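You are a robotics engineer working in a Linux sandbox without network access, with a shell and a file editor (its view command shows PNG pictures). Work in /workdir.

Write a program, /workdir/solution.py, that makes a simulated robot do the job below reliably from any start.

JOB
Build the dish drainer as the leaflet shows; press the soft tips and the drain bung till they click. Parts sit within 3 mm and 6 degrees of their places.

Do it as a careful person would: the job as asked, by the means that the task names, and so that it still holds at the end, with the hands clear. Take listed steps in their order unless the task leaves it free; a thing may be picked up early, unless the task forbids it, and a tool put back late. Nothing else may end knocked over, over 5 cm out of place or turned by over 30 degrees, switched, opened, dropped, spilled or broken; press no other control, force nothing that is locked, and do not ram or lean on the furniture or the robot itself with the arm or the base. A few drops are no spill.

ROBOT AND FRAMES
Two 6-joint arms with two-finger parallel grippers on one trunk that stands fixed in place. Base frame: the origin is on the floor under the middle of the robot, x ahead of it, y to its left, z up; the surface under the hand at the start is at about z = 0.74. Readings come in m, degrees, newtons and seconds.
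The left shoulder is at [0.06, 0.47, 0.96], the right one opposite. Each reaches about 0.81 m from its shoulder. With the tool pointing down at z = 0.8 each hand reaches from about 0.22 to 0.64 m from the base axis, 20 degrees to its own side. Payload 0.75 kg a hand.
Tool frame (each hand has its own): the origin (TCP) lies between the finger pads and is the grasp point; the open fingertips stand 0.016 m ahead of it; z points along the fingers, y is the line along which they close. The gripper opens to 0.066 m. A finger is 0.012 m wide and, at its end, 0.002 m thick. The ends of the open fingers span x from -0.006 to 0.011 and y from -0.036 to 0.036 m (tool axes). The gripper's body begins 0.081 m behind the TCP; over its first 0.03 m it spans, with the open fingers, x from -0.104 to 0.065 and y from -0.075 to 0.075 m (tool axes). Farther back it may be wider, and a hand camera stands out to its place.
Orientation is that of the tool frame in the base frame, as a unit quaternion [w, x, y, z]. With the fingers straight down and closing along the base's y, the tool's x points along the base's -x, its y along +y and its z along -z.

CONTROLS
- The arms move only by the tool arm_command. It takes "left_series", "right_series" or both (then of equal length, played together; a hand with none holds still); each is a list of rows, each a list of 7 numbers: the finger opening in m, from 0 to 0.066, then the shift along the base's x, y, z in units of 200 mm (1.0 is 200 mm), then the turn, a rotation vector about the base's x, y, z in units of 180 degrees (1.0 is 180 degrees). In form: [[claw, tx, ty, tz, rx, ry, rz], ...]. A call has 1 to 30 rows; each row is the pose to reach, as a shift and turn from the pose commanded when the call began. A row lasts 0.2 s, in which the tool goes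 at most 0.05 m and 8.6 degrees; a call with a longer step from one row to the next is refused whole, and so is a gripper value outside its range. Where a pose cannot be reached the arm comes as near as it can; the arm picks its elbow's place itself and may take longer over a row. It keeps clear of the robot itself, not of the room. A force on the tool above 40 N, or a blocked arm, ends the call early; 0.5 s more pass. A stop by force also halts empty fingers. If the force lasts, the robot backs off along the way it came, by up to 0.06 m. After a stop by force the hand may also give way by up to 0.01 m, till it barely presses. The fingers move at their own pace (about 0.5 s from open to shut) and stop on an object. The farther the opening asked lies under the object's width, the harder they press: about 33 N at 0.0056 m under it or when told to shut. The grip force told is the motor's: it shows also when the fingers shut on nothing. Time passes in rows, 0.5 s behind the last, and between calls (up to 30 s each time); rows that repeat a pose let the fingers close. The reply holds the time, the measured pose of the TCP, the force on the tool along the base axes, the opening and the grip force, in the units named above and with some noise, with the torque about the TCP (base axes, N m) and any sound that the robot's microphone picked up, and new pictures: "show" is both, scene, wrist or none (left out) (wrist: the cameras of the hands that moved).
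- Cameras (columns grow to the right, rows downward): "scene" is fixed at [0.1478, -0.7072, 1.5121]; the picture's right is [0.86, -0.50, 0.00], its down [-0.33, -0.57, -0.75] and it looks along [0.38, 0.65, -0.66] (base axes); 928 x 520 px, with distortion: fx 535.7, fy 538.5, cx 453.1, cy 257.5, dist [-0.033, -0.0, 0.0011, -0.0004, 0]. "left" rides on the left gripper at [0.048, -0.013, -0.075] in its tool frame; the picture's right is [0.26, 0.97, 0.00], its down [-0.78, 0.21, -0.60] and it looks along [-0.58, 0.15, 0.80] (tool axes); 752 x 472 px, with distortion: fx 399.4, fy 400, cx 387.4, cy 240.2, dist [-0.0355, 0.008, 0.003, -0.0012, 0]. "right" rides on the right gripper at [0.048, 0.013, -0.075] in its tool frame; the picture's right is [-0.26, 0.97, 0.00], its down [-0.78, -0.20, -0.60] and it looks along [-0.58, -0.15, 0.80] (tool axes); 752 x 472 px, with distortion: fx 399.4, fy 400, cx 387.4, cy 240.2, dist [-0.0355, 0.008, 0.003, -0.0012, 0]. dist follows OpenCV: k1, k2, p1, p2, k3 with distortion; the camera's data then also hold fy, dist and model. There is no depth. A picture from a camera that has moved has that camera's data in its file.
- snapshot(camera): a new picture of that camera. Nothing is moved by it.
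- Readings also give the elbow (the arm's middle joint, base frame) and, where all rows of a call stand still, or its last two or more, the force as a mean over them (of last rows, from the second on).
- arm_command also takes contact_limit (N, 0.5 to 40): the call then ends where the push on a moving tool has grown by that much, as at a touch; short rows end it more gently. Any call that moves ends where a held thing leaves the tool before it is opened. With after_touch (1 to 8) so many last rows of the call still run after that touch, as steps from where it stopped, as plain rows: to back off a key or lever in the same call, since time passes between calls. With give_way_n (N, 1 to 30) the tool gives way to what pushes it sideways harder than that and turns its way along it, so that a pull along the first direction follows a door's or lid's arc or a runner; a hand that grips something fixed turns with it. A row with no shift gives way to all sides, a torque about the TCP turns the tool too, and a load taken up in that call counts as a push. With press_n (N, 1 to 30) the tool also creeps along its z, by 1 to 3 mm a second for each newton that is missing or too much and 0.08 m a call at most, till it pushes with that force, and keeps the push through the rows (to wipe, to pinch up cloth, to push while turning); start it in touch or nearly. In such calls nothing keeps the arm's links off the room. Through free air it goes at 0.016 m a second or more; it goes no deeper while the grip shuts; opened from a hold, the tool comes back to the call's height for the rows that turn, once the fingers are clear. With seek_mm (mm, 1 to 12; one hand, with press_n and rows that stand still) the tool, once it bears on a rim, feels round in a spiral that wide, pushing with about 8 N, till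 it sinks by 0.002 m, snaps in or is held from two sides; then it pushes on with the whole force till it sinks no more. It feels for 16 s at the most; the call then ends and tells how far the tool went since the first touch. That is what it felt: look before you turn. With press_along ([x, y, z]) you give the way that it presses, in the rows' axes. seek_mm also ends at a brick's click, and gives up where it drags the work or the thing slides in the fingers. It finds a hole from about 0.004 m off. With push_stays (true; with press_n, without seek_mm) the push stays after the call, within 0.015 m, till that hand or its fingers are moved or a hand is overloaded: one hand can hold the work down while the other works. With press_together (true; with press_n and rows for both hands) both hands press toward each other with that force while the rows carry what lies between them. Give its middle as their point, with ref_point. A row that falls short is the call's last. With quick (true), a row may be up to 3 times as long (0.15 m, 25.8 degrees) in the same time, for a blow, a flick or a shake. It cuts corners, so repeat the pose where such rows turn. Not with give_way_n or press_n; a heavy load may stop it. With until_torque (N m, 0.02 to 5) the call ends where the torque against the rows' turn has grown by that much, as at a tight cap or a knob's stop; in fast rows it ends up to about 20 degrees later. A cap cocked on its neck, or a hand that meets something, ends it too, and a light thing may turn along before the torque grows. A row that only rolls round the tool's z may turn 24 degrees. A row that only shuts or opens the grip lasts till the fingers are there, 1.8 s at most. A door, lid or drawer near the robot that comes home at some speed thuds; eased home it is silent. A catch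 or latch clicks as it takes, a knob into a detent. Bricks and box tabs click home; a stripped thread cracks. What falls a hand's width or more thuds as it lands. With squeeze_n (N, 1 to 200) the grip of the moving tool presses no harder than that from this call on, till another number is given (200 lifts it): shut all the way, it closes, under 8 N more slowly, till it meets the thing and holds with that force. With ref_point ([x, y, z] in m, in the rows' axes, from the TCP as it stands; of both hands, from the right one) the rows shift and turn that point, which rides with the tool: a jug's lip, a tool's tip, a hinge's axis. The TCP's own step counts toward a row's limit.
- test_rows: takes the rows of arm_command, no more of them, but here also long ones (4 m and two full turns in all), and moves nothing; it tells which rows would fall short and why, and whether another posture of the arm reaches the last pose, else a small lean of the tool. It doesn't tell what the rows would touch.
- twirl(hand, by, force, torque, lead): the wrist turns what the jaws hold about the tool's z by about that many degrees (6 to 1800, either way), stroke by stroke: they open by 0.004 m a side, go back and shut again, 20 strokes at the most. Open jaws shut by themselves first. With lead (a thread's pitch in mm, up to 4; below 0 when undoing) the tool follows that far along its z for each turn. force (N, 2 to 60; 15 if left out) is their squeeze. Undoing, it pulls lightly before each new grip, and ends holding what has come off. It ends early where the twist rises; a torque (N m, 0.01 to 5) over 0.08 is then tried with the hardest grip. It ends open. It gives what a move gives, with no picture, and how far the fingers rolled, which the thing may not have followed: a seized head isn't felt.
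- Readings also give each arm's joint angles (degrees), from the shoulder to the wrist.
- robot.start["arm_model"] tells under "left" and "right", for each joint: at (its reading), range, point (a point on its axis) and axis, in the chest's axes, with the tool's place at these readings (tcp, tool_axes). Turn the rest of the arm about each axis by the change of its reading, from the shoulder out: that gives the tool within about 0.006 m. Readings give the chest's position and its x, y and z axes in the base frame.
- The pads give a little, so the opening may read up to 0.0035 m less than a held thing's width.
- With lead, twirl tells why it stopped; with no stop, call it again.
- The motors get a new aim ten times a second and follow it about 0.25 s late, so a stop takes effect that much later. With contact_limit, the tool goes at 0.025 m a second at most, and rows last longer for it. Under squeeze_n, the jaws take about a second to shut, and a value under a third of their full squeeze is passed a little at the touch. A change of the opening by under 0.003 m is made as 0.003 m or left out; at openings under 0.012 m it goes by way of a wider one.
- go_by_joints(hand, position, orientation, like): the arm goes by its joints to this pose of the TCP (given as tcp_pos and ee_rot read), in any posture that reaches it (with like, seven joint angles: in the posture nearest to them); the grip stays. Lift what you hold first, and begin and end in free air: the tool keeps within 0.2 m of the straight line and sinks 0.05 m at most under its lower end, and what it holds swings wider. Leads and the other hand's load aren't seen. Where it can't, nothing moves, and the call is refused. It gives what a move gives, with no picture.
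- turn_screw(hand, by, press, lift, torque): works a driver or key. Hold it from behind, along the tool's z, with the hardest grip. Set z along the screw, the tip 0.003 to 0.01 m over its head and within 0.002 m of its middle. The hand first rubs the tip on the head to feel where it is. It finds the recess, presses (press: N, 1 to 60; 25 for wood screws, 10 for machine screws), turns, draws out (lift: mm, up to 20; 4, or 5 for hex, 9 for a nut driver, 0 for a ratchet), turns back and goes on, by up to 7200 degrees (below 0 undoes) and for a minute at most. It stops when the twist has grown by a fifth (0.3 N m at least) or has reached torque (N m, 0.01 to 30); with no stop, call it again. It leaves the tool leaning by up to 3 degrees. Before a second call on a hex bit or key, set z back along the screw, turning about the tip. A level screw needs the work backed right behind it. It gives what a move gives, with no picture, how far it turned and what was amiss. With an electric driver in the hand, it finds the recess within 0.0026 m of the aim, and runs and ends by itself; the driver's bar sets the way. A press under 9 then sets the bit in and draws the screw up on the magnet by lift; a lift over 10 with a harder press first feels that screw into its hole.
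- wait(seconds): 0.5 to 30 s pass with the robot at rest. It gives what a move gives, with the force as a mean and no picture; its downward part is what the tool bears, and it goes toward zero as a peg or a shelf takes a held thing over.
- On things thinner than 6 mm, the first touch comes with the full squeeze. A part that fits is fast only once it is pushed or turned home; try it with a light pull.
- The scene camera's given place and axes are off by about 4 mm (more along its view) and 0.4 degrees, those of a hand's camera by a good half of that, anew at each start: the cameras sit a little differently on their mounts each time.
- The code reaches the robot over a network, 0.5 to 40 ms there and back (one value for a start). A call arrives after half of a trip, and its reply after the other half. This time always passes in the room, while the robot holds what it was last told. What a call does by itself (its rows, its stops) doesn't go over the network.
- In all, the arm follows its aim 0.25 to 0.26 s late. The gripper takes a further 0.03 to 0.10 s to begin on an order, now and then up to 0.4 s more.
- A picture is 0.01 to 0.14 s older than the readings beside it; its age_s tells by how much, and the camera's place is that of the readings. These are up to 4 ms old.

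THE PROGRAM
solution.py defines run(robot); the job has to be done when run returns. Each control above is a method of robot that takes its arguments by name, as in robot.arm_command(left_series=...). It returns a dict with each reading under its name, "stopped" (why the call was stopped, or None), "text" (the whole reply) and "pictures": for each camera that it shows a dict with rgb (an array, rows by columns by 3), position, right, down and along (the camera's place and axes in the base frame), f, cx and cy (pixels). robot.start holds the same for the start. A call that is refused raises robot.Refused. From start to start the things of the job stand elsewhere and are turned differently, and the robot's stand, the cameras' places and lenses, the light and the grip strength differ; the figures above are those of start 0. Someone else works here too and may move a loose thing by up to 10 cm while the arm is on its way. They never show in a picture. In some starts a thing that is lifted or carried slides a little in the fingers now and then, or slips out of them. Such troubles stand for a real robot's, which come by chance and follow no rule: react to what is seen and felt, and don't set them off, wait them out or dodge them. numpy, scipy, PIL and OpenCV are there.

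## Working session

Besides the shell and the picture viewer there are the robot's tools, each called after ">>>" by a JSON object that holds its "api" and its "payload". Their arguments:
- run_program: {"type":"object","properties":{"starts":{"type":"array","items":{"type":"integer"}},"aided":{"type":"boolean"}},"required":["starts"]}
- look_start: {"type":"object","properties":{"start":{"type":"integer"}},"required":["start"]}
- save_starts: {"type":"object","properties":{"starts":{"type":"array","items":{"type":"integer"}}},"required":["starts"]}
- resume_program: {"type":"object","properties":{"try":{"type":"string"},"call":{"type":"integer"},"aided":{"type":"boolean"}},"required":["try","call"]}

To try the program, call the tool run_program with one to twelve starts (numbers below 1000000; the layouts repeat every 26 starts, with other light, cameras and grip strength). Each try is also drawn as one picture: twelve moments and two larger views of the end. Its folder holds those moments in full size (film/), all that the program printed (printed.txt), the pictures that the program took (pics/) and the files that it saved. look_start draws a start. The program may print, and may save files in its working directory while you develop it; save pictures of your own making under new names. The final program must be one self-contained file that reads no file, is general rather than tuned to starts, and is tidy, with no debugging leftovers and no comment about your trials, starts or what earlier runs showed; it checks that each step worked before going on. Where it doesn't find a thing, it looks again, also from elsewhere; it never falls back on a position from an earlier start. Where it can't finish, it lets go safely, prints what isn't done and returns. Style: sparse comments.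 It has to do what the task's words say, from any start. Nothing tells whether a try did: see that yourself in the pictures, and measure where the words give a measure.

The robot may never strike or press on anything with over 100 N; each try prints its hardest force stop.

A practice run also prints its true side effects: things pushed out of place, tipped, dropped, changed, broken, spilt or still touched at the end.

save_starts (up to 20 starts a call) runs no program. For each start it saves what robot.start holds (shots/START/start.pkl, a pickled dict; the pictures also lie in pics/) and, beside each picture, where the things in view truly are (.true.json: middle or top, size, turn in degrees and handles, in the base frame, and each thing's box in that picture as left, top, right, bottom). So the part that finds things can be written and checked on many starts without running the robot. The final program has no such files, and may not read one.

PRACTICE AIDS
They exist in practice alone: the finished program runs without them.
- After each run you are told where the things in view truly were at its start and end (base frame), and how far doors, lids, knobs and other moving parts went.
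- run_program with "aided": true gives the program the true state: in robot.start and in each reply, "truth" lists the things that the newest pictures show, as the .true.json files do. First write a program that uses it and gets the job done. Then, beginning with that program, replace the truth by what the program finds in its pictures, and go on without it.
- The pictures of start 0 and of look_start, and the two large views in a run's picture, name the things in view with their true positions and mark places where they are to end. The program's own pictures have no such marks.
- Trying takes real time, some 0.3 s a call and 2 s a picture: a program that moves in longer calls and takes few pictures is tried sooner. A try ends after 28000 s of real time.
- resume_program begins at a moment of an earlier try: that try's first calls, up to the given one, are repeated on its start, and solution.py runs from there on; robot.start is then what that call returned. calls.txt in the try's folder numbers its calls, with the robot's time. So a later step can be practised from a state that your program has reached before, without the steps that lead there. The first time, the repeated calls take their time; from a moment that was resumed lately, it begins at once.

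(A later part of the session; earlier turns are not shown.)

```bash
cd /workdir; cat src/c_kit.py | grep -v '#D$'; sed -n 1,188p src/b_cam.py | grep -v '#D$'
```

```text
# ---------------------------------------------------------------- the tray and its board

TABLE = .74
BOARD, FLOOR, RIM = .012, .019, .0307
BOARD_LOW, BOARD_HIGH = np.array([-.1194, -.399]), np.array([.1995, .399])
TRAY_HALF = np.array([.0962, .1511])
PEG_SOCKETS = np.array([(68, 120 - 52 * k, 38.4) for k in range(4)]) * MM
HOOP_SOCKETS = np.array([(x, 125 - 32 * k, 34.4) for k in range(6) for x in (-67, 23)]) * MM
DRAIN = np.array([-77, -108, 24.9]) * MM
CUP_SEATS = {'teal': np.array([-.018, -.108, FLOOR]), 'white': np.array([.052, -.108, FLOOR])}
PEG_HOLDERS = np.array([(5, -205 - 50 * k, 28.2) for k in range(4)]) * MM
HOOP_HOLDERS = np.array([(x, 185 + 36 * k, 26.3) for k in range(6) for x in (-55, 35)]) * MM
BUNG_HOLDER = np.array([125, 200, 19.1]) * MM
DIVIDER_HOLDER = np.array([130, 290, 35]) * MM
SIDES = np.array([EX, EY, -EX, -EY])


def rounded(half, r, z, step=.006):
    """Points and outward normals of a rectangle with round corners."""
    P, O = [], []
    for k, o in enumerate(SIDES):
        a = np.pi / 2 * (k + np.arange(.125, 1, .25))
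        arc = np.c_[np.cos(a), np.sin(a), 0 * a]
        inner = np.r_[half - r, 0]
        t = SIDES[(k + 1) % 4]
        length = abs(t @ inner)
        straight = o * (abs(o @ inner) + r) + np.outer(np.linspace(-length, length, int(2 * length / step) + 2), t)
        P += [straight, (o + t) * inner + arc * r]
        O += [np.tile(o, (len(straight), 1)), arc]
    return np.vstack(P) + EZ * z, np.vstack(O)


def socket_edges(tops, r, eye, hole, chamfer):
    inside = rings(tops - EZ * chamfer, hole, GREY, 1, n=12)
    D = eye - inside[:, :3]
    at_top = inside[:, 6:9] * hole + D * chamfer / D[:, 2:]
    heights = np.outer(np.linspace(.15, .85, 4), EZ) * (FLOOR - tops[0, 2])
    wall = rod((tops[:, None] + heights).reshape(-1, 3), EZ, r, eye, GREY, 1, .6, .003)
    foot = rings(tops * [1, 1, 0] + EZ * FLOOR, r, GREY, 1, .4)
    return [rings(tops, r, GREY, -1), inside[norm(at_top, axis=1) <= hole + .8 * chamfer + 1e-6], wall, foot[facing(foot, eye) > .12]]


def rail_edges(eye):
    out = []
    for seat in CUP_SEATS.values():
        for o in SIDES:
            t = np.cross(EZ, o)
            for d, face, top in ((.02665, -o, .0085), (.0305, o, .0111)):
                P = seat + o * d + np.outer(np.linspace(-.017, .017, 8), t)
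                seen = (eye - P) @ face / (eye - P)[:, 2] > .2
                out.append(edges(P + EZ * top, t, EZ, GREY, 1, .7, .005)[seen])
                if not (abs(P[0, 0] - .017) < .006 and face @ o > 0):
                    out.append(edges(P, t, face, GREY, 1, .7, .005)[seen])
    return out


def kit_edges(eye):
    """Edges of all that is fixed on the board."""
    out = socket_edges(PEG_SOCKETS, .00894, eye, .00488, .0016) + socket_edges(HOOP_SOCKETS, .0069, eye, .0029, .0016)
    out += socket_edges(DRAIN[None], .0104, eye, .0059, 0) + rail_edges(eye)
    P, O = rounded(TRAY_HALF, .0128, RIM)
    rim = edges(P, np.cross(EZ, O), O, GREY, 1, 1, .005)
    P, O = rounded(TRAY_HALF + [.0025, 0], .0174, BOARD)
    foot = edges(P, np.cross(EZ, O), O, GREY, 1, .5, .005)
    out += [rim[facing(rim, eye) < .1], foot[facing(foot, eye) > .4]]
    C = corners(np.r_[BOARD_LOW, 0], np.r_[BOARD_HIGH, 0])[[4, 6, 2, 0, 4]]
    for a, b, o in zip(C, C[1:], SIDES):
        out.append(line(a + (b - a) * .02, b - (b - a) * .02, o, YELLOW, -1, .5, .008))
        out[-1][:, 2] = 0 if (eye - a) @ o > 0 else BOARD
    for tops, r, limit in ((HOOP_HOLDERS, .00706, -.6), (PEG_HOLDERS, .00914, -.5), (BUNG_HOLDER, .01, -1)):
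        E = rings(tops, r, WHITE, -1)
        out.append(E[facing(E, eye) > limit])
    return np.vstack(out + [rings(BUNG_HOLDER, .006, WHITE, 1)])


def ground(P):
    """Height of the table, board or tray floor under the points."""
    xy = P[..., :2]
    return np.where((np.abs(xy) < TRAY_HALF).all(-1), FLOOR, np.where(((xy > BOARD_LOW) & (xy < BOARD_HIGH)).all(-1), BOARD, 0.))


def fixtures():
    """Balls that fill the rim, sockets, rails and holders."""
    P, O = rounded(TRAY_HALF, .0128, RIM, .005)
    out = [balls(P - O * .002 - EZ * .002, .0028), balls((P - O * .002 - EZ * .011)[::2], .0055)]
    for tops, r in ((PEG_SOCKETS, .009), (HOOP_SOCKETS, .007), (DRAIN, .0104), (PEG_HOLDERS, .009), (HOOP_HOLDERS, .007), (BUNG_HOLDER, .01)):
        out += [balls(rings(tops - EZ * .002, r - .002, 0, 0, n=8)[:, :3], .0028), balls(tops - EZ * (r + .001), r)]
    for seat in CUP_SEATS.values():
        out += [chain(seat + o * .0286 + np.outer([-.017, .017], np.cross(EZ, o)) + EZ * .009, .0028, .005) for o in SIDES]
    x, y, z = grid(np.linspace(-.023, .023, 9), (-.0045, .0045), (-.003, -.011, -.019))
    return np.vstack(out + [balls(DIVIDER_HOLDER + np.c_[x, y, z], .004)])


def find_kit(pic):
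    """Pose of the kit in the robot's frame, from the dark tray on its pale board, or None."""
    cell = .004
    xs, ys = np.arange(.1, 1., cell), np.arange(-.75, .75, cell)
    P = np.stack(np.meshgrid(xs, ys, [TABLE + .018], indexing='ij'), -1)[:, :, 0]
    uv, seen = pic.project(P), pic.shows(P)
    grey, yellow = (pic.sample(pic.layer(kind), uv) for kind in (GREY, YELLOW))
    if seen.sum() < 1000:
        return None
    dark = np.clip((np.percentile(grey[seen], 80) - grey - .35) / .3, 0, 1) * seen
    wood = np.clip((yellow - np.percentile(yellow[seen], 30) - .1) / .15, 0, 1) * (1 - dark) * seen
    x, y = np.meshgrid(np.arange(-62, 63) * cell, np.arange(-115, 116) * cell, indexing='ij')
    found = []
    for yaw in np.arange(-24, 25, 3) * DEG:
        own = np.stack([x, y], -1) @ rot_z(yaw)[:2, :2]
        tray = (np.abs(own) < TRAY_HALF).all(-1)
        board = ((own > BOARD_LOW) & (own < BOARD_HIGH)).all(-1)
        score = sum(cv2.filter2D(a.astype(np.float32), -1, b.astype(np.float32), borderType=cv2.BORDER_CONSTANT)
                    for a, b in ((dark, tray * 1. - .3 * (board & ~tray)), (wood, board * 1.5 - tray * 3. - .5)))
        i, j = np.unravel_index(score.argmax(), score.shape)
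        found.append((score[i, j], pose([xs[i], ys[j], TABLE], rot_z(yaw))))
    found.sort(key=lambda f: -f[0])
    prior = spread([.02, .02, .004], np.array([.4, .4, 3]) * DEG)
    best = max((Fit([pic], kit_edges, T, prior, (12, 8, 5, 3, 2)) for _, T in found[:2]), key=lambda f: f.support)
    return best.T if best.share > .3 and best.support > 60 else None


# ---------------------------------------------------------------- pictures and edge fitting

GREY, WHITE, YELLOW, TEAL, ORANGE, LIT, ANY, BUSY = range(8)
MIXES = [(.34, .4, .26), (0, .2, .8), (.8, .5, -1.3), (-1, .6, .4), (1, -.8, -.2)]
BLEED = np.array([0, 0, 0, .5, .3, 0, 0])  # pixels by which a pale ground eats into a strong colour


class Picture:
    """A picture with its lens, its camera's pose T (right, down, along) and the depth of what hides the view."""

    def __init__(self, data):
        self.rgb = np.asarray(data['rgb'])
        self.h, self.w = self.rgb.shape[:2]
        self.f = np.array([data['f'], data.get('fy', data['f'])], float)
        self.c = np.array([data['cx'], data['cy']], float)
        self.dist = np.array(data.get('dist', np.zeros(5)), float)
        self.T = pose(data['position'], nearest_rotation(np.array([data['right'], data['down'], data['along']], float).T))
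        self.front = self.covered = np.full((self.h // 2 + 1, self.w // 2 + 1), 9, np.float32)
        self.layers = {}

    @property
    def eye(self):
        return self.T[:3, 3]

    def layer(self, kind):
        """Log brightness or a log colour ratio, so that contrast does not depend on the light."""
        if not self.layers:
            self.layers['log'] = np.log(cv2.GaussianBlur(self.rgb.astype(np.float32), (0, 0), .7) + 10)
        if kind == LIT and kind not in self.layers:
            grey = np.exp(self.layer(GREY))
            self.layers[kind] = np.clip(grey / np.percentile(grey[::4, ::4], 80), .4, .75).astype(np.float32) * 2
        if kind == BUSY and kind not in self.layers:
            self.layers[kind] = cv2.blur((slopes(self, GREY, 1.) ** 2).sum(2), (11, 11))
        if kind == ANY and kind not in self.layers:
            self.layers[kind] = np.dstack([self.layer(GREY), self.layer(YELLOW)])
        if kind not in self.layers:
            self.layers[kind] = cv2.transform(self.layers['log'], np.array([MIXES[kind]], np.float32))
        return self.layers[kind]

    def lens(self, X):
        z = np.maximum(X[..., 2], 1e-3)
        x, y = X[..., 0] / z, X[..., 1] / z
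        k1, k2, p1, p2, k3 = self.dist
        r2 = np.minimum(x * x + y * y, 2.5)
        g = 1 + r2 * (k1 + r2 * (k2 + r2 * k3))
        xc, yc = np.clip(x, -1.6, 1.6), np.clip(y, -1.6, 1.6)
        u = x * g + 2 * p1 * xc * yc + p2 * (r2 + 2 * xc * xc)
        v = y * g + 2 * p2 * xc * yc + p1 * (r2 + 2 * yc * yc)
        return np.stack([u, v], -1) * self.f + self.c

    def local(self, P):
        return (np.asarray(P) - self.eye) @ self.T[:3, :3]

    def project(self, P):
        return self.lens(self.local(P))

    def ray(self, uv):
        uv = np.asarray(uv, float)
        n = cv2.undistortPoints(((uv - self.c) / self.f).reshape(-1, 1, 2), np.eye(3), self.dist).reshape(uv.shape)
        return unit(np.concatenate([n, np.ones(uv.shape[:-1] + (1,))], -1) @ self.T[:3, :3].T)

    def open_at(self, uv, depth, border=3):
        ok = (depth > .015) & (uv >= border).all(-1) & (uv < np.array([self.w, self.h]) - 1 - border).all(-1)
        ij = np.where(ok[..., None], uv / 2 + .5, 0).astype(int)
        return ok & (self.front[ij[..., 1], ij[..., 0]] > depth)

    def shows(self, P, border=3):
        X = self.local(P)
        return self.open_at(self.lens(X), X[..., 2], border)

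    def sample(self, image, uv):
        flat = uv.astype(np.float32).reshape(-1, uv.shape[-2], 2)
        out = [cv2.remap(image, b, None, cv2.INTER_LINEAR, borderMode=cv2.BORDER_REPLICATE)
               for b in np.array_split(flat, len(flat) // 30000 + 1)]
        return np.concatenate(out).reshape(uv.shape[:-1] + image.shape[2:])

    def cover(self, solids):
        """These solids hide what lies behind them for good."""
        rays = self.ray(np.stack(np.meshgrid(np.arange(0, self.w + 4, 4), np.arange(0, self.h + 4, 4)), -1) + 1.)
        seen = [C for C in solids if (self.local(C)[:, 2] > .02).any()]
        depth = struck(np.array(seen), self.eye, (rays / (rays @ self.T[:3, 2:3])).reshape(-1, 3), .0012).reshape(rays.shape[:2])
        self.front = self.covered = depth.repeat(2, 0).repeat(2, 1)[:self.h // 2 + 1, :self.w // 2 + 1]

    def hide(self, B):
        """These balls hide what lies behind them until the next call."""
        X = self.local(B[:, :3])
        uv = self.lens(X)
        size = B[:, 3] * self.f[0] * norm(X, axis=1) / np.maximum(X[:, 2], .02) ** 2 + 1.5
        near = (X[:, 2] > .02) & (np.abs(uv - self.c) < self.c + 30 + size[:, None]).all(1)
        front = np.full_like(self.covered, 9)
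        for (u, v), r, depth in sorted(zip(uv[near].tolist(), size[near].tolist(), X[near, 2].tolist()), key=lambda b: -b[2]):
            cv2.circle(front, (round(u * 4), round(v * 4)), round(r * 4), depth + .002, -1, shift=3)
        self.front = np.minimum(front, self.covered)

    def seen_from(self, T):
        """The same picture, placed in the frame T."""
        twin = copy.copy(self)
        twin.T = inverse(T) @ self.T
        return twin


# An edge set has one row for each point: place (3), tangent (3), outward (3), layer, sign, weight, length.
# The sign is +1 where the layer grows outward, -1 where it falls and 0 where it may do either.

def edges(P, T, O, kind, sign, weight, length):
    P = np.atleast_2d(P)
    E = np.empty((len(P), 13))
    E[:, :3], E[:, 3:6], E[:, 6:9] = P, T, O
    E[:, 9], E[:, 10], E[:, 11], E[:, 12] = kind, sign, weight, length
    return E


def line(a, b, outward, kind, sign, weight=1., step=.004):
    a, b = np.asarray(a, float), np.asarray(b, float)
    n = max(2, int(norm(b - a) / step))
    return edges(a + (b - a) * ((np.arange(n) + .5) / n)[:, None], unit(b - a), outward, kind, sign, weight, norm(b - a) / n)


def rings(C, r, kind, sign, weight=1., n=16):
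    """Level circles about one or more middles."""
    a = np.tile((np.arange(n) + .5) * 2 * np.pi / n, len(np.atleast_2d(C)))
    O = np.c_[np.cos(a), np.sin(a), 0 * a]
    return edges(np.repeat(np.atleast_2d(C), n, 0) + O * r, np.c_[-O[:, 1], O[:, 0], 0 * a], O, kind, sign, weight, 2 * np.pi * r / n)


def rod(P, T, r, eye, kind, sign, weight, length):
    """Both outlines of a round rod that runs through the points P along T."""
    D = eye - P
    D = D - T * (D * T).sum(-1, keepdims=True)
    s = np.minimum(r / norm(D, axis=1), .9)[:, None]
    D = unit(D)
    side = np.cross(T, D) * np.sqrt(1 - s * s)
    return np.vstack([edges(P + o * r, T, o, kind, sign, weight, length) for o in (D * s + side, D * s - side)])


def facing(E, eye):
    """How squarely the outward side of each edge point faces the eye."""
    return (E[:, 6:9] * unit(eye - E[:, :3])).sum(1)


def placed(E, T):
    E = E.copy()
    E[:, :9] = (E[:, :9].reshape(-1, 3) @ T[:3, :3].T).reshape(-1, 9)
    E[:, :3] += T[:3, 3]
    return E


def in_picture(pic, E):
    """Pixel, outward normal and weight of each edge point."""
    uv, along, out = pic.project(np.stack([E[:, :3], E[:, :3] + E[:, 3:6] * 1e-4, E[:, :3] + E[:, 6:9] * 1e-4]))
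    t = (along - uv) * 1e4
    size = norm(t, axis=1) + 1e-9
    n = np.c_[t[:, 1], -t[:, 0]] / size[:, None]
    n *= np.where((n * (out - uv)).sum(1) < 0, -1, 1)[:, None]
    return uv, n, E[:, 11] * np.minimum(1, size * E[:, 12] / 5)


def match(pic, E, reach, floor=.012):
    """For each edge point the nearest strong edge of its sign: pixel, normal, weight (0 if none), full weight."""
    uv, n, w = in_picture(pic, E)
    steps = np.arange(-reach - 1, reach + 1.01, .5)
    t = np.c_[-n[:, 1], n[:, 0]]
    at = uv[:, None, None] + n[:, None, None] * steps[:, None] + t[:, None, None] * np.array([-1., 0, 1])[:, None, None]
    g = np.zeros((len(E), len(steps) - 2))
    for kind in np.unique(E[:, 9]):
        own = E[:, 9] == kind
        profile = pic.sample(pic.layer(int(kind)), at[own]).mean(1)
        rise = profile[:, 2:] - profile[:, :-2]
        g[own] = norm(rise, axis=2) if kind == ANY else rise
    g = np.where(E[:, 10:11] == 0, np.abs(g), g * E[:, 10:11])
    mid, s = g[:, 1:-1], steps[2:-2]
    peak = (mid >= g[:, :-2]) & (mid > g[:, 2:]) & (mid > floor)
    score = np.where(peak, np.sqrt(np.abs(mid)) * np.exp(-.5 * (s / (.6 * reach)) ** 2), 0)
    rows, k = np.arange(len(E)), score.argmax(1)
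    a, b, c = g[rows, k], g[rows, k + 1], g[rows, k + 2]
    d = s[k] + .25 * (a - c) / np.minimum(a - 2 * b + c, -1e-9) * peak[rows, k]
    found = uv + n * (d - E[:, 10] * BLEED[E[:, 9].astype(int)])[:, None]
    good = peak[rows, k] * pic.open_at(found, pic.local(E[:, :3])[:, 2], 1) * np.clip(b / (4 * floor), 0, 1)
    return found, n, w * good, w


def seen_edges(pic, shape, T):
    E = placed(shape(moved(inverse(T), pic.eye)), T)
    return E[pic.shows(E[:, :3])]
```

>>> {"api": "run_program", "payload": {"starts": [244,245,246,247,248,249,250,251,252,253,254,255]}}

```text
start 244: the program ran to its end; ended at 1201 s after 676 calls; force stops 0; side effects: none; picture: runs/029_start244/film.png
truly, at the start (base frame, m): plate hoop middle [0.518, 0.368, 0.798], turned -90.0 degrees; plate hoop middle [0.518, 0.332, 0.798], turned -90.0 degrees; plate hoop middle [0.518, 0.296, 0.798], turned -90.0 degrees; plate hoop middle [0.518, 0.26, 0.798], turned -90.0 degrees; plate hoop middle [0.518, 0.224, 0.798], turned -90.0 degrees; plate hoop middle [0.518, 0.188, 0.798], turned -90.0 degrees; bamboo peg middle [0.533, -0.202, 0.802], turned 90.0 degrees; bamboo peg middle [0.533, -0.252, 0.802], turned 90.0 degrees; bamboo peg middle [0.533, -0.302, 0.802], turned 90.0 degrees; bamboo peg middle [0.533, -0.352, 0.802], turned 90.0 degrees; white cutlery cup middle [0.614, -0.27, 0.794], turned -104.0 degrees; teal cutlery cup middle [0.611, -0.373, 0.794], turned -164.0 degrees; orange cup divider middle [0.658, 0.293, 0.803], turned -90.0 degrees; soft peg tip middle [0.432, -0.249, 0.762], turned -96.0 degrees; soft peg tip middle [0.417, -0.362, 0.762], turned 108.0 degrees; soft peg tip middle [0.495, -0.21, 0.762], turned 54.0 degrees
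truly, at the end (base frame, m): plate hoop middle [0.507, -0.032, 0.804], turned -90.0 degrees; plate hoop middle [0.507, 0.001, 0.804], turned -90.0 degrees; plate hoop middle [0.507, 0.033, 0.804], turned -90.0 degrees; plate hoop middle [0.506, 0.064, 0.804], turned -90.0 degrees; plate hoop middle [0.507, 0.097, 0.804], turned -90.0 degrees; plate hoop middle [0.507, 0.129, 0.804], turned -90.0 degrees; bamboo peg middle [0.597, 0.072, 0.808], turned 151.0 degrees; bamboo peg middle [0.597, 0.02, 0.808], turned 165.0 degrees; bamboo peg middle [0.596, 0.124, 0.808], turned -76.0 degrees; bamboo peg middle [0.596, -0.032, 0.808], turned 58.0 degrees; white cutlery cup middle [0.582, -0.104, 0.8], turned 0.0 degrees; teal cutlery cup middle [0.511, -0.105, 0.8], turned -91.0 degrees; orange cup divider middle [0.511, -0.104, 0.813], turned 88.0 degrees; soft peg tip middle [0.597, 0.02, 0.855], turned -27.0 degrees; soft peg tip middle [0.596, -0.032, 0.855], turned -159.0 degrees; soft peg tip middle [0.597, 0.072, 0.855], turned 142.0 degrees
The dish drainer is built.

start 245: the program ran to its end; ended at 1240 s after 714 calls; force stops 0; side effects: none; picture: runs/029_start245/film.png
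truly, at the start (base frame, m): plate hoop middle [0.518, 0.368, 0.798], turned -90.0 degrees; plate hoop middle [0.518, 0.332, 0.798], turned -90.0 degrees; plate hoop middle [0.518, 0.296, 0.798], turned -90.0 degrees; plate hoop middle [0.518, 0.26, 0.798], turned -90.0 degrees; plate hoop middle [0.518, 0.224, 0.798], turned -90.0 degrees; plate hoop middle [0.518, 0.188, 0.798], turned -90.0 degrees; bamboo peg middle [0.533, -0.202, 0.802], turned 90.0 degrees; bamboo peg middle [0.533, -0.252, 0.802], turned 90.0 degrees; bamboo peg middle [0.533, -0.302, 0.802], turned 90.0 degrees; bamboo peg middle [0.533, -0.352, 0.802], turned 90.0 degrees; white cutlery cup middle [0.711, -0.271, 0.794], turned -77.0 degrees; teal cutlery cup middle [0.699, -0.381, 0.794], turned -171.0 degrees; orange cup divider middle [0.658, 0.293, 0.803], turned -90.0 degrees; soft peg tip middle [0.395, -0.093, 0.75], turned -179.0 degrees; soft peg tip middle [0.415, -0.407, 0.75], turned -90.0 degrees; soft peg tip middle [0.48, -0.242, 0.762], turned 157.0 degrees
truly, at the end (base frame, m): plate hoop middle [0.506, -0.032, 0.804], turned -90.0 degrees; plate hoop middle [0.507, 0.0, 0.804], turned -90.0 degrees; plate hoop middle [0.506, 0.032, 0.804], turned -90.0 degrees; plate hoop middle [0.507, 0.064, 0.804], turned -90.0 degrees; plate hoop middle [0.506, 0.096, 0.804], turned -90.0 degrees; plate hoop middle [0.507, 0.128, 0.804], turned -90.0 degrees; bamboo peg middle [0.597, 0.071, 0.808], turned 150.0 degrees; bamboo peg middle [0.596, 0.019, 0.808], turned 165.0 degrees; bamboo peg middle [0.596, 0.123, 0.808], turned -18.0 degrees; bamboo peg middle [0.597, -0.033, 0.808], turned 167.0 degrees; white cutlery cup middle [0.581, -0.105, 0.8], turned -90.0 degrees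; teal cutlery cup middle [0.511, -0.105, 0.8], turned 89.0 degrees; orange cup divider middle [0.511, -0.104, 0.813], turned 89.0 degrees; soft peg tip middle [0.597, -0.033, 0.855], turned -138.0 degrees; soft peg tip middle [0.597, 0.071, 0.855], turned 47.0 degrees; soft peg tip middle [0.596, 0.123, 0.855], turned -118.0 degrees
The dish drainer is built.

start 246: the program ran to its end; ended at 1257 s after 696 calls; force stops 0; side effects: none; picture: runs/029_start246/film.png
truly, at the start (base frame, m): plate hoop middle [0.518, 0.368, 0.798], turned -90.0 degrees; plate hoop middle [0.518, 0.332, 0.798], turned -90.0 degrees; plate hoop middle [0.518, 0.296, 0.798], turned -90.0 degrees; plate hoop middle [0.518, 0.26, 0.798], turned -90.0 degrees; plate hoop middle [0.518, 0.224, 0.798], turned -90.0 degrees; plate hoop middle [0.518, 0.188, 0.798], turned -90.0 degrees; bamboo peg middle [0.533, -0.202, 0.802], turned 90.0 degrees; bamboo peg middle [0.533, -0.252, 0.802], turned 90.0 degrees; bamboo peg middle [0.533, -0.302, 0.802], turned 90.0 degrees; bamboo peg middle [0.533, -0.352, 0.802], turned 90.0 degrees; white cutlery cup middle [0.681, -0.201, 0.794], turned -108.0 degrees; teal cutlery cup middle [0.693, -0.105, 0.794], turned 62.0 degrees; orange cup divider middle [0.658, 0.293, 0.803], turned -90.0 degrees; soft peg tip middle [0.398, -0.141, 0.75], turned 62.0 degrees; soft peg tip middle [0.495, -0.221, 0.762], turned 152.0 degrees; soft peg tip middle [0.585, -0.205, 0.762], turned -130.0 degrees
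truly, at the end (base frame, m): plate hoop middle [0.507, -0.033, 0.804], turned -90.0 degrees; plate hoop middle [0.507, -0.002, 0.804], turned -90.0 degrees; plate hoop middle [0.506, 0.031, 0.804], turned -90.0 degrees; plate hoop middle [0.506, 0.063, 0.804], turned -90.0 degrees; plate hoop middle [0.506, 0.095, 0.804], turned -90.0 degrees; plate hoop middle [0.506, 0.127, 0.804], turned -90.0 degrees; bamboo peg middle [0.596, 0.07, 0.808], turned 165.0 degrees; bamboo peg middle [0.596, 0.018, 0.808], turned 166.0 degrees; bamboo peg middle [0.596, 0.122, 0.808], turned -14.0 degrees; bamboo peg middle [0.597, -0.034, 0.808], turned 180.0 degrees; white cutlery cup middle [0.581, -0.106, 0.8], turned 0.0 degrees; teal cutlery cup middle [0.511, -0.107, 0.8], turned 89.0 degrees; orange cup divider middle [0.512, -0.106, 0.813], turned 89.0 degrees; soft peg tip middle [0.596, 0.07, 0.855], turned 180.0 degrees; soft peg tip middle [0.596, 0.018, 0.855], turned -135.0 degrees; soft peg tip middle [0.596, 0.122, 0.855], turned -39.0 degrees
The dish drainer is built.

start 247: the program ran to its end; ended at 1278 s after 726 calls; force stops 0; side effects: none; picture: runs/029_start247/film.png
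truly, at the start (base frame, m): plate hoop middle [0.518, 0.368, 0.798], turned -90.0 degrees; plate hoop middle [0.518, 0.332, 0.798], turned -90.0 degrees; plate hoop middle [0.518, 0.296, 0.798], turned -90.0 degrees; plate hoop middle [0.518, 0.26, 0.798], turned -90.0 degrees; plate hoop middle [0.518, 0.224, 0.798], turned -90.0 degrees; plate hoop middle [0.518, 0.188, 0.798], turned -90.0 degrees; bamboo peg middle [0.533, -0.202, 0.802], turned 90.0 degrees; bamboo peg middle [0.533, -0.252, 0.802], turned 90.0 degrees; bamboo peg middle [0.533, -0.302, 0.802], turned 90.0 degrees; bamboo peg middle [0.533, -0.352, 0.802], turned 90.0 degrees; white cutlery cup middle [0.632, -0.419, 0.79], turned 168.0 degrees; teal cutlery cup middle [0.695, -0.207, 0.794], turned 96.0 degrees; orange cup divider middle [0.658, 0.293, 0.803], turned -90.0 degrees; soft peg tip middle [0.414, -0.409, 0.75], turned 22.0 degrees; soft peg tip middle [0.526, -0.418, 0.749], turned -176.0 degrees; soft peg tip middle [0.574, -0.285, 0.762], turned -148.0 degrees
truly, at the end (base frame, m): plate hoop middle [0.506, -0.033, 0.804], turned -90.0 degrees; plate hoop middle [0.506, 0.0, 0.804], turned -90.0 degrees; plate hoop middle [0.506, 0.031, 0.804], turned -90.0 degrees; plate hoop middle [0.506, 0.064, 0.804], turned -90.0 degrees; plate hoop middle [0.506, 0.095, 0.804], turned -90.0 degrees; plate hoop middle [0.506, 0.127, 0.804], turned -90.0 degrees; bamboo peg middle [0.596, 0.071, 0.808], turned 133.0 degrees; bamboo peg middle [0.596, 0.018, 0.808], turned 167.0 degrees; bamboo peg middle [0.596, 0.122, 0.808], turned -47.0 degrees; bamboo peg middle [0.596, -0.034, 0.808], turned 165.0 degrees; white cutlery cup middle [0.581, -0.105, 0.8], turned 180.0 degrees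; teal cutlery cup middle [0.51, -0.105, 0.8], turned 91.0 degrees; orange cup divider middle [0.511, -0.105, 0.813], turned 92.0 degrees; soft peg tip middle [0.596, 0.122, 0.855], turned 33.0 degrees; soft peg tip middle [0.596, 0.071, 0.855], turned -89.0 degrees; soft peg tip middle [0.596, -0.034, 0.855], turned -86.0 degrees
The dish drainer is built.

start 248: the program ran to its end; ended at 1377 s after 741 calls; force stops 0; side effects: none; picture: runs/029_start248/film.png
truly, at the start (base frame, m): plate hoop middle [0.568, 0.368, 0.798], turned -90.0 degrees; plate hoop middle [0.568, 0.332, 0.798], turned -90.0 degrees; plate hoop middle [0.568, 0.296, 0.798], turned -90.0 degrees; plate hoop middle [0.568, 0.26, 0.798], turned -90.0 degrees; plate hoop middle [0.568, 0.224, 0.798], turned -90.0 degrees; plate hoop middle [0.568, 0.188, 0.798], turned -90.0 degrees; bamboo peg middle [0.583, -0.202, 0.802], turned 90.0 degrees; bamboo peg middle [0.583, -0.252, 0.802], turned 90.0 degrees; bamboo peg middle [0.583, -0.302, 0.802], turned 90.0 degrees; bamboo peg middle [0.583, -0.352, 0.802], turned 90.0 degrees; white cutlery cup middle [0.748, -0.247, 0.794], turned -167.0 degrees; teal cutlery cup middle [0.649, -0.245, 0.794], turned 12.0 degrees; orange cup divider middle [0.708, 0.293, 0.803], turned -90.0 degrees; soft peg tip middle [0.448, -0.141, 0.75], turned -55.0 degrees; soft peg tip middle [0.518, -0.373, 0.762], turned 84.0 degrees; soft peg tip middle [0.465, -0.283, 0.762], turned 135.0 degrees
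truly, at the end (base frame, m): plate hoop middle [0.556, -0.032, 0.804], turned -90.0 degrees; plate hoop middle [0.556, 0.0, 0.804], turned -90.0 degrees; plate hoop middle [0.556, 0.032, 0.804], turned -90.0 degrees; plate hoop middle [0.556, 0.064, 0.804], turned -90.0 degrees; plate hoop middle [0.556, 0.096, 0.804], turned -90.0 degrees; plate hoop middle [0.556, 0.128, 0.804], turned -90.0 degrees; bamboo peg middle [0.646, 0.071, 0.808], turned -123.0 degrees; bamboo peg middle [0.646, 0.019, 0.808], turned 152.0 degrees; bamboo peg middle [0.646, 0.123, 0.808], turned -91.0 degrees; bamboo peg middle [0.646, -0.032, 0.808], turned 167.0 degrees; white cutlery cup middle [0.63, -0.105, 0.8], turned -179.0 degrees; teal cutlery cup middle [0.561, -0.105, 0.8], turned -90.0 degrees; orange cup divider middle [0.562, -0.104, 0.813], turned 90.0 degrees; soft peg tip middle [0.646, 0.019, 0.855], turned -29.0 degrees; soft peg tip middle [0.646, 0.071, 0.855], turned -162.0 degrees; soft peg tip middle [0.646, -0.032, 0.855], turned 76.0 degrees
Trouble: the teal cup is not where it was
The dish drainer is built.

start 249: the program ran to its end; ended at 1390 s after 771 calls; force stops 0; side effects: none; picture: runs/029_start249/film.png
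truly, at the start (base frame, m): plate hoop middle [0.518, 0.368, 0.798], turned -90.0 degrees; plate hoop middle [0.518, 0.332, 0.798], turned -90.0 degrees; plate hoop middle [0.518, 0.296, 0.798], turned -90.0 degrees; plate hoop middle [0.518, 0.26, 0.798], turned -90.0 degrees; plate hoop middle [0.518, 0.224, 0.798], turned -90.0 degrees; plate hoop middle [0.518, 0.188, 0.798], turned -90.0 degrees; bamboo peg middle [0.533, -0.202, 0.802], turned 90.0 degrees; bamboo peg middle [0.533, -0.252, 0.802], turned 90.0 degrees; bamboo peg middle [0.533, -0.302, 0.802], turned 90.0 degrees; bamboo peg middle [0.533, -0.352, 0.802], turned 90.0 degrees; white cutlery cup middle [0.611, -0.466, 0.766], turned 110.0 degrees; teal cutlery cup middle [0.676, -0.077, 0.794], turned -122.0 degrees; orange cup divider middle [0.658, 0.293, 0.803], turned -90.0 degrees; soft peg tip middle [0.495, -0.181, 0.762], turned 128.0 degrees; soft peg tip middle [0.423, -0.284, 0.762], turned 19.0 degrees; soft peg tip middle [0.477, -0.445, 0.75], turned -165.0 degrees
truly, at the end (base frame, m): plate hoop middle [0.507, -0.033, 0.804], turned -89.0 degrees; plate hoop middle [0.507, -0.001, 0.804], turned -90.0 degrees; plate hoop middle [0.506, 0.031, 0.804], turned -90.0 degrees; plate hoop middle [0.506, 0.063, 0.804], turned -90.0 degrees; plate hoop middle [0.506, 0.095, 0.804], turned -90.0 degrees; plate hoop middle [0.506, 0.127, 0.804], turned -90.0 degrees; bamboo peg middle [0.597, 0.071, 0.808], turned 136.0 degrees; bamboo peg middle [0.597, 0.019, 0.808], turned 167.0 degrees; bamboo peg middle [0.596, 0.123, 0.808], turned -58.0 degrees; bamboo peg middle [0.597, -0.033, 0.808], turned 180.0 degrees; white cutlery cup middle [0.581, -0.106, 0.8], turned 91.0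 degrees; teal cutlery cup middle [0.511, -0.105, 0.8], turned 90.0 degrees; orange cup divider middle [0.512, -0.105, 0.813], turned 90.0 degrees; soft peg tip middle [0.597, 0.071, 0.855], turned 98.0 degrees; soft peg tip middle [0.597, 0.019, 0.855], turned -36.0 degrees; soft peg tip middle [0.596, 0.123, 0.855], turned 90.0 degrees
Trouble: the tip is not where it was
The dish drainer is built.

start 250: the program ran to its end; ended at 3622 s after 1341 calls; force stops 1, the hardest at 40 N; side effects: none; picture: runs/029_start250/film.png
truly, at the start (base frame, m): plate hoop middle [0.518, 0.368, 0.798], turned -90.0 degrees; plate hoop middle [0.518, 0.332, 0.798], turned -90.0 degrees; plate hoop middle [0.518, 0.296, 0.798], turned -90.0 degrees; plate hoop middle [0.518, 0.26, 0.798], turned -90.0 degrees; plate hoop middle [0.518, 0.224, 0.798], turned -90.0 degrees; plate hoop middle [0.518, 0.188, 0.798], turned -90.0 degrees; bamboo peg middle [0.533, -0.202, 0.802], turned 90.0 degrees; bamboo peg middle [0.533, -0.252, 0.802], turned 90.0 degrees; bamboo peg middle [0.533, -0.302, 0.802], turned 90.0 degrees; bamboo peg middle [0.533, -0.352, 0.802], turned 90.0 degrees; white cutlery cup middle [0.65, -0.443, 0.782], turned 171.0 degrees; teal cutlery cup middle [0.689, -0.185, 0.794], turned 37.0 degrees; orange cup divider middle [0.658, 0.293, 0.803], turned -90.0 degrees; soft peg tip middle [0.412, -0.26, 0.762], turned -31.0 degrees; soft peg tip middle [0.461, -0.44, 0.751], turned 100.0 degrees; soft peg tip middle [0.361, -0.09, 0.751], turned 86.0 degrees
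truly, at the end (base frame, m): plate hoop middle [0.286, -0.371, 0.743], turned 12.0 degrees; plate hoop middle [0.518, 0.332, 0.798], turned -90.0 degrees; plate hoop middle [0.518, 0.296, 0.798], turned -90.0 degrees; plate hoop middle [0.518, 0.26, 0.798], turned -90.0 degrees; plate hoop middle [0.518, 0.224, 0.798], turned -90.0 degrees; plate hoop middle [0.518, 0.194, 0.797], turned -90.0 degrees; bamboo peg middle [0.306, -0.195, 0.745], turned 135.0 degrees; bamboo peg middle [0.533, -0.252, 0.802], turned 90.0 degrees; bamboo peg middle [0.533, -0.302, 0.802], turned 90.0 degrees; white cutlery cup middle [0.65, -0.443, 0.782], turned 171.0 degrees; teal cutlery cup middle [0.689, -0.185, 0.794], turned 37.0 degrees; orange cup divider middle [0.658, 0.293, 0.803], turned -90.0 degrees; soft peg tip middle [0.461, -0.44, 0.751], turned 100.0 degrees; soft peg tip middle [0.361, -0.09, 0.751], turned 86.0 degrees; orange drain bung middle [0.333, 0.014, 0.749], turned -149.0 degrees; mineral cartridge middle [0.548, -0.711, 0.782], turned 90.0 degrees
t to be made out in the fingers
Trouble: the hoop is not to be made out in the fingers
Trouble: the hoop is not to be made out in the fingers
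Trouble: the hoop is not to be made out in the fingers
Trouble: the hoop is not to be made out in the fingers
Trouble: the hoop is not to be made out in the fingers
Trouble: the hoop is not to be made out in the fingers
Trouble: the hoop is not to be made out in the fingers
Trouble: the hoop is not to be made out in the fingers
Trouble: the hoop is not to be made out in the fingers
Trouble: the right arm cannot reach on
Trouble: the hoop is not to be made out in the fingers
Trouble: the hoop is not to be made out in the fingers
Trouble: the hoop is not to be made out in the fingers
Trouble: the hoop is not to be made out in the fingers
Trouble: the hoop is not to be made out in the fingers
Trouble: the hoop is not to be made out in the fingers
Trouble: the hoop is not to be made out in the fingers
Trouble: the hoop is not to be made out in the fingers
Trouble: the hoop is not to be made out in the fingers
Trouble: the hoop is not to be made out in the fingers
Trouble: the hoop is not to be made out in the fingers
Trouble: the hoop is not to be made out in the fingers
Trouble: the hoop is not to be made out in the fingers
Trouble: the hoop is not to be made out in the fingers
Trouble: the hoop is not to be made out in the fingers
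Trouble: the hoop is not to be made out in the fingers
Trouble: the hoop is not to be made out in the fingers
Trouble: the hoop is not to be made out in the fingers
Trouble: the hoop is not to be made out in the fingers
Trouble: there is no place for the hoop
Trouble: there is no place for the hoop
Trouble: there is no place for the hoop
Trouble: there is no place for the hoop
Trouble: there is no place for the hoop
Trouble: there is no place for the hoop
Trouble: there is no place for the hoop
Trouble: there is no place for the hoop
Trouble: there is no place for the hoop
Trouble: there is no place for the hoop
Trouble: there is no place for the hoop
Trouble: there is no place for the hoop
Trouble: there is no place for the hoop
Trouble: there is no place for the hoop
Trouble: there is no place for the hoop
Trouble: the bung is not to be found
Trouble: the bung is not to be found
Not done: the drain bung, peg 2, peg 3, peg 1, peg 4, the tip on peg 2, the tip on peg 3, the tip on peg 1, the tip on peg 4, hoop 6, hoop 5, hoop 4, hoop 3, hoop 2, hoop 1, the white cup, the teal cup, the divider

start 251: the program ran to its end; ended at 1293 s after 717 calls; force stops 0; side effects: none; picture: runs/029_start251/film.png
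truly, at the start (base frame, m): plate hoop middle [0.518, 0.368, 0.798], turned -90.0 degrees; plate hoop middle [0.518, 0.332, 0.798], turned -90.0 degrees; plate hoop middle [0.518, 0.296, 0.798], turned -90.0 degrees; plate hoop middle [0.518, 0.26, 0.798], turned -90.0 degrees; plate hoop middle [0.518, 0.224, 0.798], turned -90.0 degrees; plate hoop middle [0.518, 0.188, 0.798], turned -90.0 degrees; bamboo peg middle [0.533, -0.202, 0.802], turned 90.0 degrees; bamboo peg middle [0.533, -0.252, 0.802], turned 90.0 degrees; bamboo peg middle [0.533, -0.302, 0.802], turned 90.0 degrees; bamboo peg middle [0.533, -0.352, 0.802], turned 90.0 degrees; white cutlery cup middle [0.597, -0.207, 0.794], turned -7.0 degrees; teal cutlery cup middle [0.677, -0.275, 0.794], turned -19.0 degrees; orange cup divider middle [0.658, 0.293, 0.803], turned -90.0 degrees; soft peg tip middle [0.412, -0.292, 0.762], turned 149.0 degrees; soft peg tip middle [0.564, -0.298, 0.762], turned -18.0 degrees; soft peg tip middle [0.398, -0.216, 0.75], turned -93.0 degrees
truly, at the end (base frame, m): plate hoop middle [0.507, -0.031, 0.804], turned -90.0 degrees; plate hoop middle [0.507, 0.001, 0.804], turned -90.0 degrees; plate hoop middle [0.507, 0.033, 0.804], turned -90.0 degrees; plate hoop middle [0.507, 0.065, 0.804], turned -90.0 degrees; plate hoop middle [0.507, 0.097, 0.804], turned -90.0 degrees; plate hoop middle [0.507, 0.129, 0.804], turned -90.0 degrees; bamboo peg middle [0.597, 0.072, 0.808], turned 151.0 degrees; bamboo peg middle [0.597, 0.02, 0.808], turned 166.0 degrees; bamboo peg middle [0.597, 0.124, 0.808], turned -60.0 degrees; bamboo peg middle [0.597, -0.032, 0.808], turned -180.0 degrees; white cutlery cup middle [0.582, -0.104, 0.8], turned 0.0 degrees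; teal cutlery cup middle [0.512, -0.103, 0.8], turned -90.0 degrees; orange cup divider middle [0.513, -0.103, 0.813], turned 90.0 degrees; soft peg tip middle [0.597, -0.032, 0.855], turned 91.0 degrees; soft peg tip middle [0.597, 0.02, 0.855], turned 45.0 degrees; soft peg tip middle [0.597, 0.072, 0.855], turned -46.0 degrees
Trouble: the white cup is not where it was
The dish drainer is built.

start 252: the program ran to its end; ended at 1440 s after 769 calls; force stops 0; side effects: none; picture: runs/029_start252/film.png
truly, at the start (base frame, m): plate hoop middle [0.568, 0.418, 0.798], turned -90.0 degrees; plate hoop middle [0.568, 0.382, 0.798], turned -90.0 degrees; plate hoop middle [0.568, 0.346, 0.798], turned -90.0 degrees; plate hoop middle [0.568, 0.31, 0.798], turned -90.0 degrees; plate hoop middle [0.568, 0.274, 0.798], turned -90.0 degrees; plate hoop middle [0.568, 0.238, 0.798], turned -90.0 degrees; bamboo peg middle [0.583, -0.152, 0.802], turned 90.0 degrees; bamboo peg middle [0.583, -0.202, 0.802], turned 90.0 degrees; bamboo peg middle [0.583, -0.252, 0.802], turned 90.0 degrees; bamboo peg middle [0.583, -0.302, 0.802], turned 90.0 degrees; white cutlery cup middle [0.76, -0.258, 0.794], turned 6.0 degrees; teal cutlery cup middle [0.725, -0.119, 0.794], turned -9.0 degrees; orange cup divider middle [0.708, 0.343, 0.803], turned -90.0 degrees; soft peg tip middle [0.551, -0.242, 0.762], turned -159.0 degrees; soft peg tip middle [0.626, -0.254, 0.762], turned 178.0 degrees; soft peg tip middle [0.494, -0.264, 0.762], turned 14.0 degrees
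truly, at the end (base frame, m): plate hoop middle [0.556, 0.018, 0.804], turned -90.0 degrees; plate hoop middle [0.556, 0.05, 0.804], turned -90.0 degrees; plate hoop middle [0.556, 0.082, 0.804], turned -90.0 degrees; plate hoop middle [0.557, 0.114, 0.804], turned -90.0 degrees; plate hoop middle [0.556, 0.146, 0.804], turned -90.0 degrees; plate hoop middle [0.556, 0.178, 0.804], turned -90.0 degrees; bamboo peg middle [0.646, 0.121, 0.808], turned -91.0 degrees; bamboo peg middle [0.647, 0.069, 0.808], turned -134.0 degrees; bamboo peg middle [0.646, 0.173, 0.808], turned -106.0 degrees; bamboo peg middle [0.646, 0.017, 0.808], turned 75.0 degrees; white cutlery cup middle [0.63, -0.056, 0.8], turned 0.0 degrees; teal cutlery cup middle [0.561, -0.055, 0.8], turned 90.0 degrees; orange cup divider middle [0.561, -0.055, 0.813], turned 90.0 degrees; soft peg tip middle [0.647, 0.069, 0.855], turned -45.0 degrees; soft peg tip middle [0.646, 0.173, 0.855], turned -75.0 degrees; soft peg tip middle [0.646, 0.121, 0.855], turned 95.0 degrees
The dish drainer is built.

start 253: the program ran to its end; ended at 1238 s after 708 calls; force stops 0; side effects: none; picture: runs/029_start253/film.png
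truly, at the start (base frame, m): plate hoop middle [0.518, 0.368, 0.798], turned -90.0 degrees; plate hoop middle [0.518, 0.332, 0.798], turned -90.0 degrees; plate hoop middle [0.518, 0.296, 0.798], turned -90.0 degrees; plate hoop middle [0.518, 0.26, 0.798], turned -90.0 degrees; plate hoop middle [0.518, 0.224, 0.798], turned -90.0 degrees; plate hoop middle [0.518, 0.188, 0.798], turned -90.0 degrees; bamboo peg middle [0.533, -0.202, 0.802], turned 90.0 degrees; bamboo peg middle [0.533, -0.252, 0.802], turned 90.0 degrees; bamboo peg middle [0.533, -0.302, 0.802], turned 90.0 degrees; bamboo peg middle [0.533, -0.352, 0.802], turned 90.0 degrees; white cutlery cup middle [0.677, -0.159, 0.794], turned -123.0 degrees; teal cutlery cup middle [0.761, -0.289, 0.782], turned -100.0 degrees; orange cup divider middle [0.658, 0.293, 0.803], turned -90.0 degrees; soft peg tip middle [0.498, -0.265, 0.762], turned 45.0 degrees; soft peg tip middle [0.397, -0.061, 0.75], turned 61.0 degrees; soft peg tip middle [0.563, -0.338, 0.762], turned 53.0 degrees
truly, at the end (base frame, m): plate hoop middle [0.506, -0.032, 0.804], turned -90.0 degrees; plate hoop middle [0.506, 0.0, 0.804], turned -90.0 degrees; plate hoop middle [0.506, 0.032, 0.804], turned -90.0 degrees; plate hoop middle [0.506, 0.064, 0.804], turned -90.0 degrees; plate hoop middle [0.506, 0.096, 0.804], turned -90.0 degrees; plate hoop middle [0.506, 0.128, 0.804], turned -90.0 degrees; bamboo peg middle [0.597, 0.071, 0.808], turned 134.0 degrees; bamboo peg middle [0.596, 0.019, 0.808], turned 166.0 degrees; bamboo peg middle [0.596, 0.123, 0.808], turned -75.0 degrees; bamboo peg middle [0.596, -0.033, 0.808], turned 60.0 degrees; white cutlery cup middle [0.581, -0.104, 0.8], turned -90.0 degrees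; teal cutlery cup middle [0.511, -0.105, 0.8], turned -91.0 degrees; orange cup divider middle [0.511, -0.104, 0.813], turned 89.0 degrees; soft peg tip middle [0.596, 0.019, 0.855], turned 103.0 degrees; soft peg tip middle [0.597, 0.071, 0.855], turned 48.0 degrees; soft peg tip middle [0.596, 0.123, 0.855], turned 155.0 degrees
Trouble: the teal cup is not to be made out in the fingers
The dish drainer is built.

start 254: the program ran to its end; ended at 1452 s after 783 calls; force stops 0; side effects: none; picture: runs/029_start254/film.png
truly, at the start (base frame, m): plate hoop middle [0.518, 0.368, 0.798], turned -90.0 degrees; plate hoop middle [0.518, 0.332, 0.798], turned -90.0 degrees; plate hoop middle [0.518, 0.296, 0.798], turned -90.0 degrees; plate hoop middle [0.518, 0.26, 0.798], turned -90.0 degrees; plate hoop middle [0.518, 0.224, 0.798], turned -90.0 degrees; plate hoop middle [0.518, 0.188, 0.798], turned -90.0 degrees; bamboo peg middle [0.533, -0.202, 0.802], turned 90.0 degrees; bamboo peg middle [0.533, -0.252, 0.802], turned 90.0 degrees; bamboo peg middle [0.533, -0.302, 0.802], turned 90.0 degrees; bamboo peg middle [0.533, -0.352, 0.802], turned 90.0 degrees; white cutlery cup middle [0.624, -0.213, 0.794], turned -13.0 degrees; teal cutlery cup middle [0.676, -0.392, 0.794], turned 36.0 degrees; orange cup divider middle [0.658, 0.293, 0.803], turned -90.0 degrees; soft peg tip middle [0.414, -0.251, 0.762], turned -18.0 degrees; soft peg tip middle [0.437, -0.359, 0.762], turned -148.0 degrees; soft peg tip middle [0.362, -0.201, 0.749], turned -5.0 degrees
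truly, at the end (base frame, m): plate hoop middle [0.506, -0.032, 0.804], turned -90.0 degrees; plate hoop middle [0.506, 0.0, 0.804], turned -90.0 degrees; plate hoop middle [0.506, 0.032, 0.804], turned -90.0 degrees; plate hoop middle [0.506, 0.064, 0.804], turned -90.0 degrees; plate hoop middle [0.506, 0.096, 0.804], turned -90.0 degrees; plate hoop middle [0.506, 0.128, 0.804], turned -90.0 degrees; bamboo peg middle [0.596, 0.071, 0.808], turned 167.0 degrees; bamboo peg middle [0.596, 0.02, 0.808], turned 165.0 degrees; bamboo peg middle [0.596, 0.123, 0.808], turned -17.0 degrees; bamboo peg middle [0.596, -0.033, 0.808], turned -180.0 degrees; white cutlery cup middle [0.58, -0.104, 0.8], turned 90.0 degrees; teal cutlery cup middle [0.51, -0.105, 0.8], turned 89.0 degrees; orange cup divider middle [0.51, -0.105, 0.813], turned 88.0 degrees; soft peg tip middle [0.596, 0.02, 0.855], turned -91.0 degrees; soft peg tip middle [0.596, 0.123, 0.855], turned -53.0 degrees; soft peg tip middle [0.596, 0.071, 0.855], turned 30.0 degrees
Trouble: the bung is not where it was
The dish drainer is built.

start 255: the program ran to its end; ended at 1337 s after 730 calls; force stops 0; side effects: none; picture: runs/029_start255/film.png
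truly, at the start (base frame, m): plate hoop middle [0.518, 0.368, 0.798], turned -90.0 degrees; plate hoop middle [0.518, 0.332, 0.798], turned -90.0 degrees; plate hoop middle [0.518, 0.296, 0.798], turned -90.0 degrees; plate hoop middle [0.518, 0.26, 0.798], turned -90.0 degrees; plate hoop middle [0.518, 0.224, 0.798], turned -90.0 degrees; plate hoop middle [0.518, 0.188, 0.798], turned -90.0 degrees; bamboo peg middle [0.533, -0.202, 0.802], turned 90.0 degrees; bamboo peg middle [0.533, -0.252, 0.802], turned 90.0 degrees; bamboo peg middle [0.533, -0.302, 0.802], turned 90.0 degrees; bamboo peg middle [0.533, -0.352, 0.802], turned 90.0 degrees; white cutlery cup middle [0.637, -0.434, 0.788], turned -132.0 degrees; teal cutlery cup middle [0.683, -0.225, 0.794], turned 172.0 degrees; orange cup divider middle [0.658, 0.293, 0.803], turned -90.0 degrees; soft peg tip middle [0.666, -0.051, 0.762], turned -146.0 degrees; soft peg tip middle [0.429, -0.247, 0.762], turned -31.0 degrees; soft peg tip middle [0.574, -0.393, 0.762], turned -66.0 degrees
truly, at the end (base frame, m): plate hoop middle [0.506, -0.032, 0.804], turned -90.0 degrees; plate hoop middle [0.506, -0.001, 0.804], turned -90.0 degrees; plate hoop middle [0.507, 0.032, 0.804], turned -90.0 degrees; plate hoop middle [0.506, 0.064, 0.804], turned -90.0 degrees; plate hoop middle [0.507, 0.096, 0.804], turned -90.0 degrees; plate hoop middle [0.506, 0.127, 0.804], turned -90.0 degrees; bamboo peg middle [0.596, 0.071, 0.808], turned 134.0 degrees; bamboo peg middle [0.597, 0.019, 0.808], turned 165.0 degrees; bamboo peg middle [0.596, 0.122, 0.808], turned -47.0 degrees; bamboo peg middle [0.597, -0.033, 0.808], turned 180.0 degrees; white cutlery cup middle [0.581, -0.105, 0.8], turned -90.0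 degrees; teal cutlery cup middle [0.511, -0.106, 0.8], turned 88.0 degrees; orange cup divider middle [0.511, -0.105, 0.813], turned 88.0 degrees; soft peg tip middle [0.597, -0.033, 0.855], turned -135.0 degrees; soft peg tip middle [0.597, 0.018, 0.855], turned 29.0 degrees; soft peg tip middle [0.596, 0.122, 0.855], turned 27.0 degrees
The dish drainer is built.
```

```bash
cd /workdir; uniq -c runs/029_start250/printed.txt | cut -c1-200 | head -70; ls runs/029_start250/pics | head -50 | tr '\n' ' '; ls runs/029_start250/pics | wc -l; cat runs/029_start253/printed.txt
```

```text
      1 Trouble: the bung is not where it was
      6 Trouble: the bung is not to be found
     28 Trouble: the peg is not to be made out in the fingers
      1 Trouble: the hoop is not where it was
      2 Trouble: the hoop is not to be found
      1 Trouble: the fingers missed the hoop
      1 Trouble: the left arm was stopped: stopped in row 8 (left hand): the force on the tool passed its limit at 40 N (the readings are from after the stop); the commanded pose is now the measured o
      1 Trouble: the fingers missed the hoop
     16 Trouble: the hoop is not to be made out in the fingers
      1 Trouble: the right arm cannot reach on
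     19 Trouble: the hoop is not to be made out in the fingers
     15 Trouble: there is no place for the hoop
      2 Trouble: the bung is not to be found
      1 Not done: the drain bung, peg 2, peg 3, peg 1, peg 4, the tip on peg 2, the tip on peg 3, the tip on peg 1, the tip on peg 4, hoop 6, hoop 5, hoop 4, hoop 3, hoop 2, hoop 1, the white cup, the
000_left.json 000_left.png 000_right.json 000_right.png 000_scene.json 000_scene.png 006_scene.json 006_scene.png 007_left.json 007_left.png 008_left.json 008_left.png 010_left.json 010_left.png 011_left.json 011_left.png 013_left.json 013_left.png 014_left.json 014_left.png 016_left.json 016_left.png 017_left.json 017_left.png 020_right.json 020_right.png 022_right.json 022_right.png 023_right.json 023_right.png 025_right.json 025_right.png 026_right.json 026_right.png 028_right.json 028_right.png 029_right.json 029_right.png 031_right.json 031_right.png 034_left.json 034_left.png 036_left.json 036_left.png 039_left.json 039_left.png 053_left.json 053_left.png 064_right.json 064_right.png 1278
Trouble: the teal cup is not to be made out in the fingers
The dish drainer is built.
```

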